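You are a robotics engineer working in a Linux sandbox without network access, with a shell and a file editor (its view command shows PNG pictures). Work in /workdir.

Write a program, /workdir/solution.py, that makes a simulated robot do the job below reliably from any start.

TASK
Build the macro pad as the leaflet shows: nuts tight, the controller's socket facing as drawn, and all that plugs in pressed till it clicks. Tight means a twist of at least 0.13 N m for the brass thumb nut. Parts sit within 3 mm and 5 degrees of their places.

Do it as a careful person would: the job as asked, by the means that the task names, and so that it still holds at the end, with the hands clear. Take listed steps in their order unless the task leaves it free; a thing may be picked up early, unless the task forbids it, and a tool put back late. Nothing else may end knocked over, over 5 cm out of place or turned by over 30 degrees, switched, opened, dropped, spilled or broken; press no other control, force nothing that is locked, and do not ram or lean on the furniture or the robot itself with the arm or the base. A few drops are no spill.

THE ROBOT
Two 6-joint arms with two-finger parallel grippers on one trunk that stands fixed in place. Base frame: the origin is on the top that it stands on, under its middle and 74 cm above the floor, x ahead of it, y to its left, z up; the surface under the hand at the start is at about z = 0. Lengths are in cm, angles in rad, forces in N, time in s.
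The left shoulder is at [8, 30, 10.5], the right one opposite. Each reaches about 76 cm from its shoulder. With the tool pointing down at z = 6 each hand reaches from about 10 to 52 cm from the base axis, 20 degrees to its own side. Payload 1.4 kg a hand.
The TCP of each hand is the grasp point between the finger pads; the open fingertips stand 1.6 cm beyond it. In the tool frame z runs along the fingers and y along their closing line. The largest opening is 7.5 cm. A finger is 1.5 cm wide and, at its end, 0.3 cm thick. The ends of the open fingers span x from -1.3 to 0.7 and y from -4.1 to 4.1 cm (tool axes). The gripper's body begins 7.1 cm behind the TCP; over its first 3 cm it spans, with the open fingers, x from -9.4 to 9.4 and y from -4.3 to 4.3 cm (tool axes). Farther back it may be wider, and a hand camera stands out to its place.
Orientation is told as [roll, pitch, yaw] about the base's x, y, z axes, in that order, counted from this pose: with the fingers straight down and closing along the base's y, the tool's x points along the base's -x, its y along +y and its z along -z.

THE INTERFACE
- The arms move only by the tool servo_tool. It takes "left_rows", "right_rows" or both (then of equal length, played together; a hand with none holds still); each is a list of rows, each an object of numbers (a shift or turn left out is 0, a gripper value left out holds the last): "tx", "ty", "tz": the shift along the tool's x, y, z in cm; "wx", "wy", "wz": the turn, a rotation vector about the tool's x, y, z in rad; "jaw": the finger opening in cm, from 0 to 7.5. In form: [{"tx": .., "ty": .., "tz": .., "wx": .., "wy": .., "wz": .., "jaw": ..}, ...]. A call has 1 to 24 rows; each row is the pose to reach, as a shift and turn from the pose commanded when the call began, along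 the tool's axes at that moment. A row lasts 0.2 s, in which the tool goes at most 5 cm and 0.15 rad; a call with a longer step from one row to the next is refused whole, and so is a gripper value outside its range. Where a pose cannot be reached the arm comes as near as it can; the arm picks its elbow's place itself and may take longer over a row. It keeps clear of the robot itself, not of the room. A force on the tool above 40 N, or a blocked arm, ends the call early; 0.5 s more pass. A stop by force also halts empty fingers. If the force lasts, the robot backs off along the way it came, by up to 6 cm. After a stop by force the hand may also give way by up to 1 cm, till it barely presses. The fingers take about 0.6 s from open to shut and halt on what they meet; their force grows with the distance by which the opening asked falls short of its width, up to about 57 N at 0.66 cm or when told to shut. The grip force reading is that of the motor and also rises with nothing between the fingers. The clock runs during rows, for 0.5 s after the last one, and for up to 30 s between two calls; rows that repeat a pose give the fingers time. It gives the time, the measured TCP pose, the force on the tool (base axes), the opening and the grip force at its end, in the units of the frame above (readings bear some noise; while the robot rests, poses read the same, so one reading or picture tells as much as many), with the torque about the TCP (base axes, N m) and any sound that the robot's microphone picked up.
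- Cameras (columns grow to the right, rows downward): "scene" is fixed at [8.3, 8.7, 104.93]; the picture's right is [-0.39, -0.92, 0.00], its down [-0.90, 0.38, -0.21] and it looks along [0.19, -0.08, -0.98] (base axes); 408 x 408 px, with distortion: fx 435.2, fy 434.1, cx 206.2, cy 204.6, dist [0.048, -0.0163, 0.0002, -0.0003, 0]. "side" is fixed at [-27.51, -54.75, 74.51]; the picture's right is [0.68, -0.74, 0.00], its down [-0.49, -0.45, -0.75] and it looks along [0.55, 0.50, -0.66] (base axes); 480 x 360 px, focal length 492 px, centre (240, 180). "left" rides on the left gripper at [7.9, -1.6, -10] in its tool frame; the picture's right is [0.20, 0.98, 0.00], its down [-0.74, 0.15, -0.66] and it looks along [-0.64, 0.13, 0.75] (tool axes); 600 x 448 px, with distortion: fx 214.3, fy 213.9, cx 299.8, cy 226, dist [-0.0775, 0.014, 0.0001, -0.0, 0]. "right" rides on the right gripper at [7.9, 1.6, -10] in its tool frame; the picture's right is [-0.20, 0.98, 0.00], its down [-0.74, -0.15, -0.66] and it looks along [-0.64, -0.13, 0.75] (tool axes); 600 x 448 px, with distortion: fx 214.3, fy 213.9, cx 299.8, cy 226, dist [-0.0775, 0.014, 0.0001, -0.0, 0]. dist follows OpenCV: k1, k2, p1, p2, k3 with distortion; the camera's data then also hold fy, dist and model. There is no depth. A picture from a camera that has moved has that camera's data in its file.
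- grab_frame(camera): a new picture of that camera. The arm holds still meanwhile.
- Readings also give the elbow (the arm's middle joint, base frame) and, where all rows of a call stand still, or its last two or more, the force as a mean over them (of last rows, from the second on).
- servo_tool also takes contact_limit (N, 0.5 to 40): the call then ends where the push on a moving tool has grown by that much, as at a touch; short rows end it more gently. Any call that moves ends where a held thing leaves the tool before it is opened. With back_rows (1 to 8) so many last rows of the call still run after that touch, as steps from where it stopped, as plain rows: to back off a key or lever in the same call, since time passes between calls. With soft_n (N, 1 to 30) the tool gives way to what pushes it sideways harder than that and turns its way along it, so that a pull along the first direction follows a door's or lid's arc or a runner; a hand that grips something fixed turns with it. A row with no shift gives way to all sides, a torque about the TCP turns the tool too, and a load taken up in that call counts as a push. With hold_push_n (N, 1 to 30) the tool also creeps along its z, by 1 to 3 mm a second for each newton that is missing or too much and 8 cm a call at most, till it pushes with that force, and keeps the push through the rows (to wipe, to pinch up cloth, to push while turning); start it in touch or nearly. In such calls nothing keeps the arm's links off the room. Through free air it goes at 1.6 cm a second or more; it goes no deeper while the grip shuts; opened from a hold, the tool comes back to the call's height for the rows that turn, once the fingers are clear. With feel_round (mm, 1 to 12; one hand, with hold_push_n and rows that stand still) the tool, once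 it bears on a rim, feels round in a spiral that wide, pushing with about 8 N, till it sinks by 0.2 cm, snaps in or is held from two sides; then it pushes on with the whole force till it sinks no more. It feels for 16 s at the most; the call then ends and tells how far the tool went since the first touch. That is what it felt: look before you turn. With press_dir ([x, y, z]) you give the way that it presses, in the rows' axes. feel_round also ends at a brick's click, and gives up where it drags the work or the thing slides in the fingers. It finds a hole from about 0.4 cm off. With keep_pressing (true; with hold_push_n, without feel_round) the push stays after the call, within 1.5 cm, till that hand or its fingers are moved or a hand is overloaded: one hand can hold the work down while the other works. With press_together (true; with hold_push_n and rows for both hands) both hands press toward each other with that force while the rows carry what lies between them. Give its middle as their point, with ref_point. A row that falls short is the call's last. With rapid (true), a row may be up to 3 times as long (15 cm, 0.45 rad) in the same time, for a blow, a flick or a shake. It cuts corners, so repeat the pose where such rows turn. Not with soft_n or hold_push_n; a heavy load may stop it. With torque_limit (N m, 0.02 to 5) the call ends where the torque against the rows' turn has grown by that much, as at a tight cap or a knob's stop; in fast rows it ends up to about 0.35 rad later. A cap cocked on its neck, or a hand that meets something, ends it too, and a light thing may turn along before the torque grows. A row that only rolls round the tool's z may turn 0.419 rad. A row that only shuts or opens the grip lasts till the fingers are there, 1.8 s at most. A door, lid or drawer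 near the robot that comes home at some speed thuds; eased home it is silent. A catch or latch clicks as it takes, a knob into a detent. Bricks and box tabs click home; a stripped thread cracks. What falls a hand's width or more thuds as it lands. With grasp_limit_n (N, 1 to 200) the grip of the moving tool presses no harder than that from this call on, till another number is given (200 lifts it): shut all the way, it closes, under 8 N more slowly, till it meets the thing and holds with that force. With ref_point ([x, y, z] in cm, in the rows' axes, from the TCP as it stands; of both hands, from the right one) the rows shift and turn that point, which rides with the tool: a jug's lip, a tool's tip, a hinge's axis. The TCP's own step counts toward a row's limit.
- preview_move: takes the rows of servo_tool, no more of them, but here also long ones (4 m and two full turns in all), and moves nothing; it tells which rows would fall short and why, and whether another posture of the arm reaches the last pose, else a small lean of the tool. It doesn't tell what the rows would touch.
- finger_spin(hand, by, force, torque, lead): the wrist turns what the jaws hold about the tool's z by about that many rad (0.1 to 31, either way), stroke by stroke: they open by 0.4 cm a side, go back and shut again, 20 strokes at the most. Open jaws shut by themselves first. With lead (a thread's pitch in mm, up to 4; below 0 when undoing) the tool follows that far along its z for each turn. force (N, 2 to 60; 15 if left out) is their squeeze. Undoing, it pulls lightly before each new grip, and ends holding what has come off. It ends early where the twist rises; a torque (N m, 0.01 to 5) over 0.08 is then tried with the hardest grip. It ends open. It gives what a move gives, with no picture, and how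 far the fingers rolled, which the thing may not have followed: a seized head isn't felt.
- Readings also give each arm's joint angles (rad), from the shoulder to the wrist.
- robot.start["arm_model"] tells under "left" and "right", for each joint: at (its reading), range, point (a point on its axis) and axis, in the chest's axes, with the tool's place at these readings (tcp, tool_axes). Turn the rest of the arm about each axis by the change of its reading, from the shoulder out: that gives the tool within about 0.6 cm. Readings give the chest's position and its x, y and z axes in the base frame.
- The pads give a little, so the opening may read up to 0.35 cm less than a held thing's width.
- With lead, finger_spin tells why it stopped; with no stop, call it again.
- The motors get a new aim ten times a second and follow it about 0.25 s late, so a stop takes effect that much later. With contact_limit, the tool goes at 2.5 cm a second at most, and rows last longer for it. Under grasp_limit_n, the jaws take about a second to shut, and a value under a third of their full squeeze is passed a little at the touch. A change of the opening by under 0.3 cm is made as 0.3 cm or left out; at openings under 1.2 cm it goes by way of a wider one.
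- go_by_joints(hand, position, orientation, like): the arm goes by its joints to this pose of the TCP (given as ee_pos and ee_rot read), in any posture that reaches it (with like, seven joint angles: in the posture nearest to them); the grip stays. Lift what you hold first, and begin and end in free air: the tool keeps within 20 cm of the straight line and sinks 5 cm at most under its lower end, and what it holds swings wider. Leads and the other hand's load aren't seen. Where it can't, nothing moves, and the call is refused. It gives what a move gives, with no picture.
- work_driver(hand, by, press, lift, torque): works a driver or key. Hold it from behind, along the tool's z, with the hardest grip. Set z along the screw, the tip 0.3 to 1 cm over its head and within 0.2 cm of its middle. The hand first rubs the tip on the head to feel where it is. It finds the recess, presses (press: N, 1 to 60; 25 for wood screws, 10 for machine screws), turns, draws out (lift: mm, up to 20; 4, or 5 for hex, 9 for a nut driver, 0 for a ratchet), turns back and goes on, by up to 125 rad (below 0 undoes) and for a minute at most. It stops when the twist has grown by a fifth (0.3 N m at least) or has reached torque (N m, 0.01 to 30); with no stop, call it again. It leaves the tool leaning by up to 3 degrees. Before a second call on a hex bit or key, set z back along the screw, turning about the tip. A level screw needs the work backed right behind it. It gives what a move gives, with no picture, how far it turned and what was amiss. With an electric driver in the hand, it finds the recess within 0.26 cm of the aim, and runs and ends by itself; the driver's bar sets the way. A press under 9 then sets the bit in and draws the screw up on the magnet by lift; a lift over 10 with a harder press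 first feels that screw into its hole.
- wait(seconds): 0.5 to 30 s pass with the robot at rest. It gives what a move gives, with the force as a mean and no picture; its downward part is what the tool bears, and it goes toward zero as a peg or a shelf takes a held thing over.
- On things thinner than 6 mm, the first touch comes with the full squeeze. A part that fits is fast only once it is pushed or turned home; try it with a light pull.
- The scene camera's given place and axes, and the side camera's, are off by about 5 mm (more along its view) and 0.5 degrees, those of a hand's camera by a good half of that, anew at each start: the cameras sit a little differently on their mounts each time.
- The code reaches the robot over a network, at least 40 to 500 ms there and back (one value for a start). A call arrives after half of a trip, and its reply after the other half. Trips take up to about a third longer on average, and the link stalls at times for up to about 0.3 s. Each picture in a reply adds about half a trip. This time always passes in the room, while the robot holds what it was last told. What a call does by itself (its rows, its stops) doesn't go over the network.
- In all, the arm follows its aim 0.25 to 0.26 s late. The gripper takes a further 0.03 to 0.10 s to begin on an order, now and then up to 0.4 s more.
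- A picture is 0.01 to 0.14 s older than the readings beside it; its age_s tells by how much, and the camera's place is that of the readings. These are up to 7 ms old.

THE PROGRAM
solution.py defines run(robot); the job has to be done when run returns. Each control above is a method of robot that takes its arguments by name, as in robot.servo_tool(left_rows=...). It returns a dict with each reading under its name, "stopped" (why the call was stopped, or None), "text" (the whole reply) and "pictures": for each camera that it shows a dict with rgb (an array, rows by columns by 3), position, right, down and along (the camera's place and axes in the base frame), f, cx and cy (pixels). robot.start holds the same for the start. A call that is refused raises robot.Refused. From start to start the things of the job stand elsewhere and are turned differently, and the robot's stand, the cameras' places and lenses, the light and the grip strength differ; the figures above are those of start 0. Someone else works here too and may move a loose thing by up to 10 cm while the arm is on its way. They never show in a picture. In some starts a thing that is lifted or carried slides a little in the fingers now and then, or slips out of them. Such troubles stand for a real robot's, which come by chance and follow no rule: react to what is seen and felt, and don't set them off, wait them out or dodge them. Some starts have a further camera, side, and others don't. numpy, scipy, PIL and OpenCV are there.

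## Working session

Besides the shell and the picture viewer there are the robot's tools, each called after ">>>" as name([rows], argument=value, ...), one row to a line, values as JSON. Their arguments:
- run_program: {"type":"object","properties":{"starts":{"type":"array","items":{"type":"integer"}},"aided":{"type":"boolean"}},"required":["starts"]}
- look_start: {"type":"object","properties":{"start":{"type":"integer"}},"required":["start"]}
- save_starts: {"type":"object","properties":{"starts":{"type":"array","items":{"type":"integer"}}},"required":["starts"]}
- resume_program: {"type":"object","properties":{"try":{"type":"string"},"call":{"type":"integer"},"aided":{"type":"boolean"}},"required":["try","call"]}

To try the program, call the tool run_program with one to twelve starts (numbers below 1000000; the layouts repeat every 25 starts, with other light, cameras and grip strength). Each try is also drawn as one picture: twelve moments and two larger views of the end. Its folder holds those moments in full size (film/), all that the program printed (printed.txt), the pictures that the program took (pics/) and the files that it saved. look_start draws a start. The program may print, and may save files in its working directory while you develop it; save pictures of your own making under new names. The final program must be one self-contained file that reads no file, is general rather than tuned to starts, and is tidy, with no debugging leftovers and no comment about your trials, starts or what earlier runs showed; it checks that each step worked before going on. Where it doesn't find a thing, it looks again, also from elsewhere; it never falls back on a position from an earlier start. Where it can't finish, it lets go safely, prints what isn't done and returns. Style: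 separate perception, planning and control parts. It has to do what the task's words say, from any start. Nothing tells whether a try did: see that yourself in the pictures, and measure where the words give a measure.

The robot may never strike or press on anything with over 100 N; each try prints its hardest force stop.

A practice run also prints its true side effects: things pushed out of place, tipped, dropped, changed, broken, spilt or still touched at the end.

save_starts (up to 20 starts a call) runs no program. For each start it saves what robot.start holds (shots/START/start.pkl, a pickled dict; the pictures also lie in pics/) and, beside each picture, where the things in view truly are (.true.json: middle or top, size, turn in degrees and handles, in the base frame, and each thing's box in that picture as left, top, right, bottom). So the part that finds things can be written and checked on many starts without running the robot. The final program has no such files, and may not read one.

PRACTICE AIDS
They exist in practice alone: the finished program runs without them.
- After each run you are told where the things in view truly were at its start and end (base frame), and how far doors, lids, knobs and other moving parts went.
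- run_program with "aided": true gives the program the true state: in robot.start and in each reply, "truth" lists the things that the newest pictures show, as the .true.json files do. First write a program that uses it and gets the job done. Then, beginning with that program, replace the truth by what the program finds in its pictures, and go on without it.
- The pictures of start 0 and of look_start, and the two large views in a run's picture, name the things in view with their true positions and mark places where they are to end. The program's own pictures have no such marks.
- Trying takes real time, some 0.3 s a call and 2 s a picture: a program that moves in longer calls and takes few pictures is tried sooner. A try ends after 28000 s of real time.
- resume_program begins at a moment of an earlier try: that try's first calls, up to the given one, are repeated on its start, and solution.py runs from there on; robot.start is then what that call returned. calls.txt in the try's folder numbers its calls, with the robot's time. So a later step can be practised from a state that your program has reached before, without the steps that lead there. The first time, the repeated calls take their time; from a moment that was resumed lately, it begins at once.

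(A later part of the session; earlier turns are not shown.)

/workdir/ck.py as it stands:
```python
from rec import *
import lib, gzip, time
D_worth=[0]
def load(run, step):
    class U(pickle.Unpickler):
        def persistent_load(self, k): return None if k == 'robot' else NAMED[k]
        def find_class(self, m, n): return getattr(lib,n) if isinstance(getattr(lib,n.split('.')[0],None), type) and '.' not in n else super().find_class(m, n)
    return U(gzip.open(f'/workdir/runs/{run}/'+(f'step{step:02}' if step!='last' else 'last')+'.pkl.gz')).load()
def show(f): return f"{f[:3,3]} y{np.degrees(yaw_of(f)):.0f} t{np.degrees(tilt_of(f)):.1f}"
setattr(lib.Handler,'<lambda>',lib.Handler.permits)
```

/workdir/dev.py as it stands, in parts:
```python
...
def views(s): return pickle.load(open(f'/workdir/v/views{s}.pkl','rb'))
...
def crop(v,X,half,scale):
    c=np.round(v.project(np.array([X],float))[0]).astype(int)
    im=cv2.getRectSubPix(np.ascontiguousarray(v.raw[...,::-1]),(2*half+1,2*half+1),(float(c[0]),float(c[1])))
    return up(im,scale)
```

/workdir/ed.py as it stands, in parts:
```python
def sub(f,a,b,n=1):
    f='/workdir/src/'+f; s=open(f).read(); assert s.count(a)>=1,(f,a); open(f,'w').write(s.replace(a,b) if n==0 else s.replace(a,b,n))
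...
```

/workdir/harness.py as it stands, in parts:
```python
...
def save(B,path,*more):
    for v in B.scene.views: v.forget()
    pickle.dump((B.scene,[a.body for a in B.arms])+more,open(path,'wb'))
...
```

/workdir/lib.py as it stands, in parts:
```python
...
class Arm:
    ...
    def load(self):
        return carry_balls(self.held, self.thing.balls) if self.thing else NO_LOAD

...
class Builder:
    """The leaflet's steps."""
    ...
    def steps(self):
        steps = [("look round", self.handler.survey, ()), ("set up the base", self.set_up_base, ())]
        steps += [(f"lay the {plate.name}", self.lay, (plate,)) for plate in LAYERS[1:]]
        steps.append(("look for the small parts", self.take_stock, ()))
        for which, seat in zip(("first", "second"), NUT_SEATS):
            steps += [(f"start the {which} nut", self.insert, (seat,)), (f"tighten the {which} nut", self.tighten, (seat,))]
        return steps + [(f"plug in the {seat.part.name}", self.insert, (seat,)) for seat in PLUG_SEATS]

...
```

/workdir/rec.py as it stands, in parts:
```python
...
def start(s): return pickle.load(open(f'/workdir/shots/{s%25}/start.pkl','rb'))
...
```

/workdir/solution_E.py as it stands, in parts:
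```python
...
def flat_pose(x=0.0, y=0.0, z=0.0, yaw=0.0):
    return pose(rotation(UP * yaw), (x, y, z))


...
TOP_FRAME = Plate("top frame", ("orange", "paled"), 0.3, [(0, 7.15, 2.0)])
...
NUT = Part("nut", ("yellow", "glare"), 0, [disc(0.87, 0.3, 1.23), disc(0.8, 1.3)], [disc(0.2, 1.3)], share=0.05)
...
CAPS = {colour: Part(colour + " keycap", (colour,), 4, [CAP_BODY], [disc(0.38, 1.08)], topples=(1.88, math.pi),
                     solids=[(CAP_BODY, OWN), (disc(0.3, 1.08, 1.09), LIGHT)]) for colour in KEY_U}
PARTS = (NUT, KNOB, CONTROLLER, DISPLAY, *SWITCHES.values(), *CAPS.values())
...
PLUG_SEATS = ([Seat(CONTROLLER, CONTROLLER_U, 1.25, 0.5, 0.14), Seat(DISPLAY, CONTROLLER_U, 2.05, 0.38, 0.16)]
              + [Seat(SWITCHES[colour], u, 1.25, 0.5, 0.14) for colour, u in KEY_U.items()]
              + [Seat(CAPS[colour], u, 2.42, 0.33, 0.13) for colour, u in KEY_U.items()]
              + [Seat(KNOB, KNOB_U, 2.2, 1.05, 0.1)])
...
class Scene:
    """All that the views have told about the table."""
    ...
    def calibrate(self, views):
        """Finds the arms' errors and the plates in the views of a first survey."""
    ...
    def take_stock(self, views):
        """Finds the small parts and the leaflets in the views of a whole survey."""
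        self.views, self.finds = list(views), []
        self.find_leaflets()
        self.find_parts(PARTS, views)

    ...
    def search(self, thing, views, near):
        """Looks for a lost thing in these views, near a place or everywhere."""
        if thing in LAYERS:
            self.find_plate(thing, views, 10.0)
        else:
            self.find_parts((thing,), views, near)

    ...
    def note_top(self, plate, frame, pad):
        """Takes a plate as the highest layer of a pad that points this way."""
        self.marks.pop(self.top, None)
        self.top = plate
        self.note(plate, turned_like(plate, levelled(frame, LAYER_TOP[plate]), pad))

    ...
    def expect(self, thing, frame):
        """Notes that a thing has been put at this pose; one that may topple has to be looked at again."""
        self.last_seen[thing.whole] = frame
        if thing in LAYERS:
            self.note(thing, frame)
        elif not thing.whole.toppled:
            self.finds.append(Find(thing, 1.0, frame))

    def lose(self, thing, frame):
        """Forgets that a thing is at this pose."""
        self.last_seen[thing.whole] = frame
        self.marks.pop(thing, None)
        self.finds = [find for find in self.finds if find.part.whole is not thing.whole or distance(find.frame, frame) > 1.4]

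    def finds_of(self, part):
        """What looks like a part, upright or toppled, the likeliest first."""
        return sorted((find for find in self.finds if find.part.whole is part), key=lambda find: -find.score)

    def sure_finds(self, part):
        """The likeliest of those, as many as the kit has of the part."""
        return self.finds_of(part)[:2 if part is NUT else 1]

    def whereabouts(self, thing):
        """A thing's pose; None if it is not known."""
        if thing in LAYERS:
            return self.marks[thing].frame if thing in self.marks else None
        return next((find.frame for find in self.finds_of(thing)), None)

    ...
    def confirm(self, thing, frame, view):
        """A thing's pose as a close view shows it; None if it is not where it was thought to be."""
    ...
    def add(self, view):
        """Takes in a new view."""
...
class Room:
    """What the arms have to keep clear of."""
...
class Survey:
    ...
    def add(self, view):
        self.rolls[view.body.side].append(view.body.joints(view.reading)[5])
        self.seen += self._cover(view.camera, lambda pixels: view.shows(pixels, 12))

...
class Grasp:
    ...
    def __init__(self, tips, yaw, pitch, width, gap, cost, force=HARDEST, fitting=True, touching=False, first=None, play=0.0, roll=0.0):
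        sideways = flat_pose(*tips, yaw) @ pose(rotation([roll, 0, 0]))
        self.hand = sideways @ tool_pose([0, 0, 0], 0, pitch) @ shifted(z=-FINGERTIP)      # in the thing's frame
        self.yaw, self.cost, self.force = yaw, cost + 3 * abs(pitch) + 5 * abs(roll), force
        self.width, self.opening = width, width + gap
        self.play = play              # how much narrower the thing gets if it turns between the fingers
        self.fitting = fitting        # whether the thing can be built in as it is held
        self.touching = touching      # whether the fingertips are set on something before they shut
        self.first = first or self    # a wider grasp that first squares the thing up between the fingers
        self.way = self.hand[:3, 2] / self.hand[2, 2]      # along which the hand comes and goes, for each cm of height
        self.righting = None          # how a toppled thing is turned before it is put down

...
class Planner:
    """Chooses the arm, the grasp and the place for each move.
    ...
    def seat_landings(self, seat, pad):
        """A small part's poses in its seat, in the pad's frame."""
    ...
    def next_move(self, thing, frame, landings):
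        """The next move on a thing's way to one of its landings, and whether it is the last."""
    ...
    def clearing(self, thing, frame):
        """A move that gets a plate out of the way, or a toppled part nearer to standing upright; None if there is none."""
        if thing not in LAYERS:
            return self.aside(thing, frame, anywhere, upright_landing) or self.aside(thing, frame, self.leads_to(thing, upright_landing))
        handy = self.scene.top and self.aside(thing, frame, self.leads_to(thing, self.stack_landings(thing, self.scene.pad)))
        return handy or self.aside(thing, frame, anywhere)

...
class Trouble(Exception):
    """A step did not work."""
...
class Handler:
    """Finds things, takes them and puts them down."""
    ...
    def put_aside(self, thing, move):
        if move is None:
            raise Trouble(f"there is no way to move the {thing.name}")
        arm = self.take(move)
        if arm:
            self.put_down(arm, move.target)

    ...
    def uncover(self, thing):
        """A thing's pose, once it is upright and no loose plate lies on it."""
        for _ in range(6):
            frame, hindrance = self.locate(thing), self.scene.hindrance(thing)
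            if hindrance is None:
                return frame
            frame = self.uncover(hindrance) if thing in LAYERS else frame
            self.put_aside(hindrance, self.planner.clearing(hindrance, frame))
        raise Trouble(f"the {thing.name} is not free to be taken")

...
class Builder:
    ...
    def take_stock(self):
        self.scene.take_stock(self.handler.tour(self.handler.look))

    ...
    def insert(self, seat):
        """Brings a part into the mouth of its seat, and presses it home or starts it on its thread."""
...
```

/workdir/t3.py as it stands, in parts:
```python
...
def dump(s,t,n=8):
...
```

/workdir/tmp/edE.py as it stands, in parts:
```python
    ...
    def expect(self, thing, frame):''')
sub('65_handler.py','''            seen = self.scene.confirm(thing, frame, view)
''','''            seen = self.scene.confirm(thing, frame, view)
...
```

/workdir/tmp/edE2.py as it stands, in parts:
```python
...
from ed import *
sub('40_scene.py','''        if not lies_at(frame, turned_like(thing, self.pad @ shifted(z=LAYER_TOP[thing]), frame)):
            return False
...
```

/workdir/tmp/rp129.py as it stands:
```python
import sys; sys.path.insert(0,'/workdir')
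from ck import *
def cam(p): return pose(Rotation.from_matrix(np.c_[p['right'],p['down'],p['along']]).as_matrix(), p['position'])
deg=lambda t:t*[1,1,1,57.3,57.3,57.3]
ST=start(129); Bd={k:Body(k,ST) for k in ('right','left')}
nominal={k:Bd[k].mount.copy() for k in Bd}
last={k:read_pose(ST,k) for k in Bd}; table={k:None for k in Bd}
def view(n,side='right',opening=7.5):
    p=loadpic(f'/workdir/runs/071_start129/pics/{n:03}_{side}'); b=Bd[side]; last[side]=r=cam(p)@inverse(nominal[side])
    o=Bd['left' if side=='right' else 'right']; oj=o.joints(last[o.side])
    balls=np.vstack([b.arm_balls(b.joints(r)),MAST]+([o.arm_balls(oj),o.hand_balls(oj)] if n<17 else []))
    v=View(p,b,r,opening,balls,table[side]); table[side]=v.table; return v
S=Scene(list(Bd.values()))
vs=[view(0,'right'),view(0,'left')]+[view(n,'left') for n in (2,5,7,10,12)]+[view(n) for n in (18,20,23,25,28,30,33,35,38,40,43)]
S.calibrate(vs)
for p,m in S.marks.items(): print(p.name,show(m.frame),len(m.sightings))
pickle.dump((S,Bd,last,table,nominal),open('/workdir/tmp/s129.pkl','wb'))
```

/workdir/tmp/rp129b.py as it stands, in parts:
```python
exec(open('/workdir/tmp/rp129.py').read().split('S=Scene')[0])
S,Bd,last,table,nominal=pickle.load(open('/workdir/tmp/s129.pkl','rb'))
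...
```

```bash
cd /workdir; cat > tmp/rp141.py <<'E'
import glob,os
src=open('/workdir/tmp/rp129.py').read().split('S=Scene')[0].replace('start(129)','start(141)').replace('071_start129','073_start141')
exec(src)
S=Scene(list(Bd.values()))
fs=[os.path.basename(f)[:-4].split('_') for f in sorted(glob.glob('/workdir/runs/073_start141/pics/*.png'))]
fs=[(int(n),s) for n,s in fs if s in('left','right')]
first=[(n,s) for n,s in fs if n<44]; first[:2]=first[:2][::-1]
S.calibrate([view(n,s) for n,s in first])
S.marks={}; S.note_top(TOP_FRAME,flat_pose(25.1,-46.2,0,np.radians(102)),flat_pose(25.1,-46.2,0,np.radians(102)))
cap=CAPS['red']; rep=lambda t:print(t,[(f.part is cap,round(f.score,2),f.frame[:2,3].round(1).tolist()) for f in S.finds_of(cap)],flush=True)
rep('survey'); print(S.leaflets[np.abs(S.leaflets[:,1]+34)<7][::3])
frame=S.whereabouts(cap)
for n in (720,734,746):
    seen=S.confirm(cap,frame,view(n,'right',2.6)); rep(n); frame=seen if seen is not None else frame; S.unsteady.add(cap)
S.lose(cap,frame); S.expect(cap,flat_pose(40,-32,0,np.radians(42))); S.views.append(view(765,'right',3.0)); rep('put down')
pickle.dump((S.finds and None),open('/dev/null','wb'))
while S.whereabouts(cap) is not None: S.lose(cap,S.whereabouts(cap))
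S.search(cap,S.views[-1:],flat_pose(40,-32)); rep('search anew')
E
timeout 100 python3 tmp/rp141.py
```

```text
survey [(True, np.float64(0.96), [47.4, -31.8])]
[[ 52. -40.]
 [ 52. -37.]
 [ 52. -34.]
 [ 52. -31.]
 [ 52. -28.]]
720 [(True, np.float64(0.99), [47.4, -31.9])]
734 [(True, np.float64(0.99), [47.5, -31.6])]
746 [(True, np.float64(0.99), [47.4, -31.6])]
put down []
search anew [(True, np.float64(0.99), [39.9, -32.0])]
```

```bash
cd /workdir; cat > tmp/rp141.py <<'E'
import glob,os
src=open('/workdir/tmp/rp129.py').read().split('S=Scene')[0].replace('start(129)','start(141)').replace('071_start129','073_start141')
exec(src)
S=Scene(list(Bd.values()))
fs=[os.path.basename(f)[:-4].split('_') for f in sorted(glob.glob('/workdir/runs/073_start141/pics/*.png'))]
fs=[(int(n),s) for n,s in fs if s in('left','right')]
print(' '.join(f'{n}{s[0]}' for n,s in fs))
first=[(n,s) for n,s in fs if n<44]; first[:2]=first[:2][::-1]
S.calibrate([view(n,s) for n,s in first])
S.marks={}; S.note_top(TOP_FRAME,flat_pose(25.1,-46.2,0,np.radians(102)),flat_pose(25.1,-46.2,0,np.radians(102)))
i=next(i for i,(n,s) in enumerate(fs) if n>100 and s=='left' and fs[i+1][0]-n<5 and fs[i+2][0]-n<9); j=i
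while fs[j+1][0]-fs[j][0]<=7 and j-i<15: j+=1
print('second',fs[i:j+1]); S.take_stock([view(n,s) for n,s in fs[i:j+1]])
cap=CAPS['red']; rep=lambda t:print(t,[(f.part is cap,round(float(f.score),2),f.frame[:2,3].round(1).tolist()) for f in S.finds_of(cap)],flush=True)
rep('survey'); print(S.leaflets[np.abs(S.leaflets[:,1]+34)<12][::3].tolist())
frame=S.whereabouts(cap)
for n in (720,734,746):
    seen=S.confirm(cap,frame,view(n,'right',2.6)); rep(n); frame=seen if seen is not None else frame; S.unsteady.add(cap)
S.lose(cap,frame); S.expect(cap,flat_pose(40,-32,0,np.radians(42))); S.views.append(view(765,'right',3.0)); rep('put down')
S.search(cap,S.views[-1:],flat_pose(40,-32)); rep('search anew')
R=Room(S); P=Planner(R,list(Bd.values()),lambda m:True); seat=next(s for s in PLUG_SEATS if s.part is cap)
t=time.time(); m,final=P.next_move(cap,S.whereabouts(cap),P.seat_landings(seat,S.pad)); print(m and m.cost,final,time.time()-t)
E
timeout 150 python3 tmp/rp141.py
```

```text
0l 0r 2l 5l 7l 10l 12l 17r 20r 23r 25r 28r 30r 33r 35r 38r 40r 43r 50r 60r 68r 71r 84r 87r 92r 97r 99r 108r 111r 117r 122r 124r 133r 135r 141r 145r 148r 156r 159r 164r 168r 171r 178r 181r 186r 189r 193l 195l 197l 201r 203r 205r 207r 210r 212r 214r 216r 218r 221r 223r 227r 238r 246r 248r 257r 260r 264r 273r 303r 331r 349r 357r 360r 364r 372r 405r 431r 450r 470r 472r 476r 486r 499r 506r 508r 510r 512r 514r 527r 534r 537r 549r 551r 557r 566r 577r 579r 584r 601r 605r 615r 627r 634r 637r 652r 654r 659r 668r 676r 678r 682r 692r 706r 708r 712r 720r 732r 734r 743r 746r 758r 765r
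second [(193, 'left'), (195, 'left'), (197, 'left'), (201, 'right'), (203, 'right'), (205, 'right'), (207, 'right'), (210, 'right'), (212, 'right'), (214, 'right'), (216, 'right'), (218, 'right'), (221, 'right'), (223, 'right'), (227, 'right')]
survey [(True, 0.96, [47.5, -31.8])]
[[52.0, -45.0], [52.0, -42.0], [52.0, -39.0], [52.0, -36.0], [52.0, -33.0], [52.0, -30.0], [52.0, -27.0], [66.0, -24.0]]
720 [(True, 0.99, [47.4, -31.9])]
734 [(True, 0.99, [47.5, -31.6]), (False, 0.8, [59.0, -25.5])]
746 [(True, 0.99, [47.4, -31.6]), (False, 0.8, [59.0, -25.5])]
put down [(False, 0.8, [59.0, -25.5])]
search anew [(True, 0.99, [39.9, -32.0]), (False, 0.8, [59.0, -25.5])]
0.3 True 0.12356781959533691
```

```bash
cd /workdir; cat > tmp/edF.py <<'E'
import sys; sys.path.insert(0,'/workdir')
from ed import *
sub('65_handler.py','''            self.put_aside(hindrance, self.planner.clearing(hindrance, frame))
        raise Trouble(f"the {thing.name} is not free''','''            move = self.planner.clearing(hindrance, frame)
            if move is None and thing in PARTS:      # what can't be reached may be a drawing on the leaflet
                self.scene.dismiss(thing)
            self.put_aside(hindrance, move)
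        raise Trouble(f"the {thing.name} is not free''')
sub('40_scene.py','''    def sure_finds(self, part):
        """The likeliest of those, as many as the kit has of the part."""
        return self.finds_of(part)[:2 if part is NUT else 1]
''','''    def sure_finds(self, part):
        """The likeliest of those, as many as the kit has of the part."""
        return self.finds_of(part)[:2 if part is NUT else 1]

    def dismiss(self, part):
        """Forgets the likeliest find of a part, so that the part is sought anew."""
        self.finds = [find for find in self.finds if all(find is not likeliest for likeliest in self.finds_of(part)[:1])]
''')
E
python3 tmp/edF.py; ./build.sh; diff solution_E.py lib.py
python3 - <<'E'
s=open('/workdir/tmp/rp141.py').read().split("S.search(cap,S.views[-1:]")[0]
s+='''
import importlib.util
spec=importlib.util.spec_from_file_location('old','/workdir/solution_E.py'); old=importlib.util.module_from_spec(spec); spec.loader.exec_module(old)
H=Handler.__new__(Handler); H.scene=S; H.room=Room(S); H.planner=Planner(H.room,list(Bd.values()),lambda m:True)
seat=next(s for s in PLUG_SEATS if s.part is cap); n=len(S.finds)
for k in range(3):
    try: old.Handler.uncover(H,cap)
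    except Trouble as t: print('without guard:',t)
for k in range(3):
    try:
        f=H.uncover(cap); m,final=H.planner.next_move(cap,f,H.planner.seat_landings(seat,S.pad))
        print('with guard: at',f[:2,3].round(1),'cost',round(m.cost,2),'straight to seat',final); break
    except Trouble as t: print('with guard:',t,'| finds',n,'->',len(S.finds))
'''
open('/workdir/tmp/rp141b.py','w').write(s)
E
timeout 150 python3 tmp/rp141b.py | tail -7; grep -l "no way to move" runs/073_*/printed.txt runs/071_*/printed.txt runs/069_*/printed.txt
```

```text
1422a1423,1426
>     def dismiss(self, part):
>         """Forgets the likeliest find of a part, so that the part is sought anew."""
>         self.finds = [find for find in self.finds if all(find is not likeliest for likeliest in self.finds_of(part)[:1])]
> 
2711c2715,2718
<             self.put_aside(hindrance, self.planner.clearing(hindrance, frame))
---
>             move = self.planner.clearing(hindrance, frame)
>             if move is None and thing in PARTS:      # what can't be reached may be a drawing on the leaflet
>                 self.scene.dismiss(thing)
>             self.put_aside(hindrance, move)
746 [(True, 0.99, [47.4, -31.6]), (False, 0.8, [59.0, -25.5])]
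put down [(False, 0.8, [59.0, -25.5])]
without guard: there is no way to move the red keycap
without guard: there is no way to move the red keycap
without guard: there is no way to move the red keycap
with guard: there is no way to move the red keycap | finds 13 -> 12
with guard: at [ 39.9 -32. ] cost 0.3 straight to seat True
runs/073_start141/printed.txt
```

```bash
cd /workdir; cp lib.py solution.py; cp lib.py solution_F.py; mkdir -p /tmp/chk && cp solution.py /tmp/chk/ && (cd /tmp/chk && python3 -c "
import solution,pickle
class R:
    start=pickle.load(open('/workdir/shots/141/start.pkl','rb')); Refused=Exception
b=solution.Builder(R()); print('imports and sets up;',len(b.steps()),'steps')"); grep -n "^import\|^from" solution.py; grep -n -i "open(\|pickle\|truth\|debug\|imwrite" solution.py; ls runs/073_start142/film runs/073_start145/film | tr '\n' ' '; python3 -c "
from PIL import Image
im=Image.new('RGB',(1280,1200))
for i,k in enumerate((142,145,143)): im.paste(Image.open(f'runs/073_start{k}/film.png').crop((0,600,1280,1000)),(0,400*i))
im.save('v/a.png')"
```

```text
imports and sets up; 23 steps
2:import collections
3:import copy
4:import functools
5:import itertools
6:import math
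7:import re
9:import cv2
10:import numpy as np
11:from scipy.spatial.transform import Rotation
runs/073_start142/film: 00_0s.png 01_46s.png 02_109s.png 03_168s.png 04_232s.png 05_329s.png 06_518s.png 07_712s.png 08_924s.png 09_1080s.png 10_1262s.png 11_1433s.png  runs/073_start145/film: 00_0s.png 01_43s.png 02_94s.png 03_135s.png 04_197s.png 05_277s.png 06_347s.png 07_490s.png 08_677s.png 09_884s.png 10_981s.png 11_1121s.png 
```

View /workdir/v/a.png

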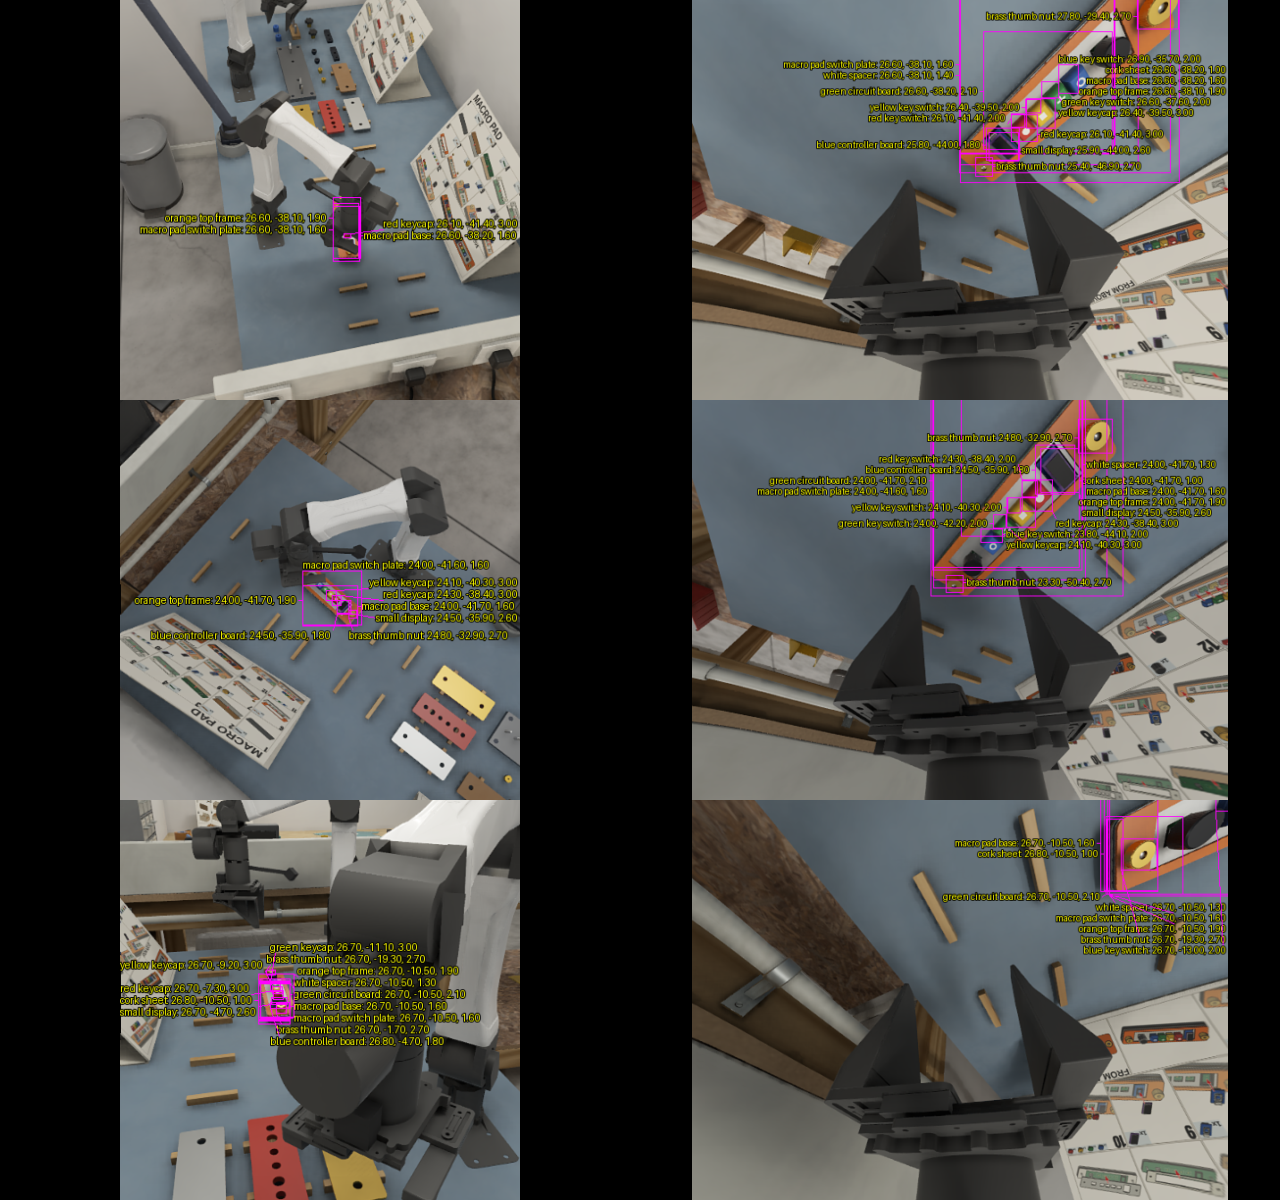

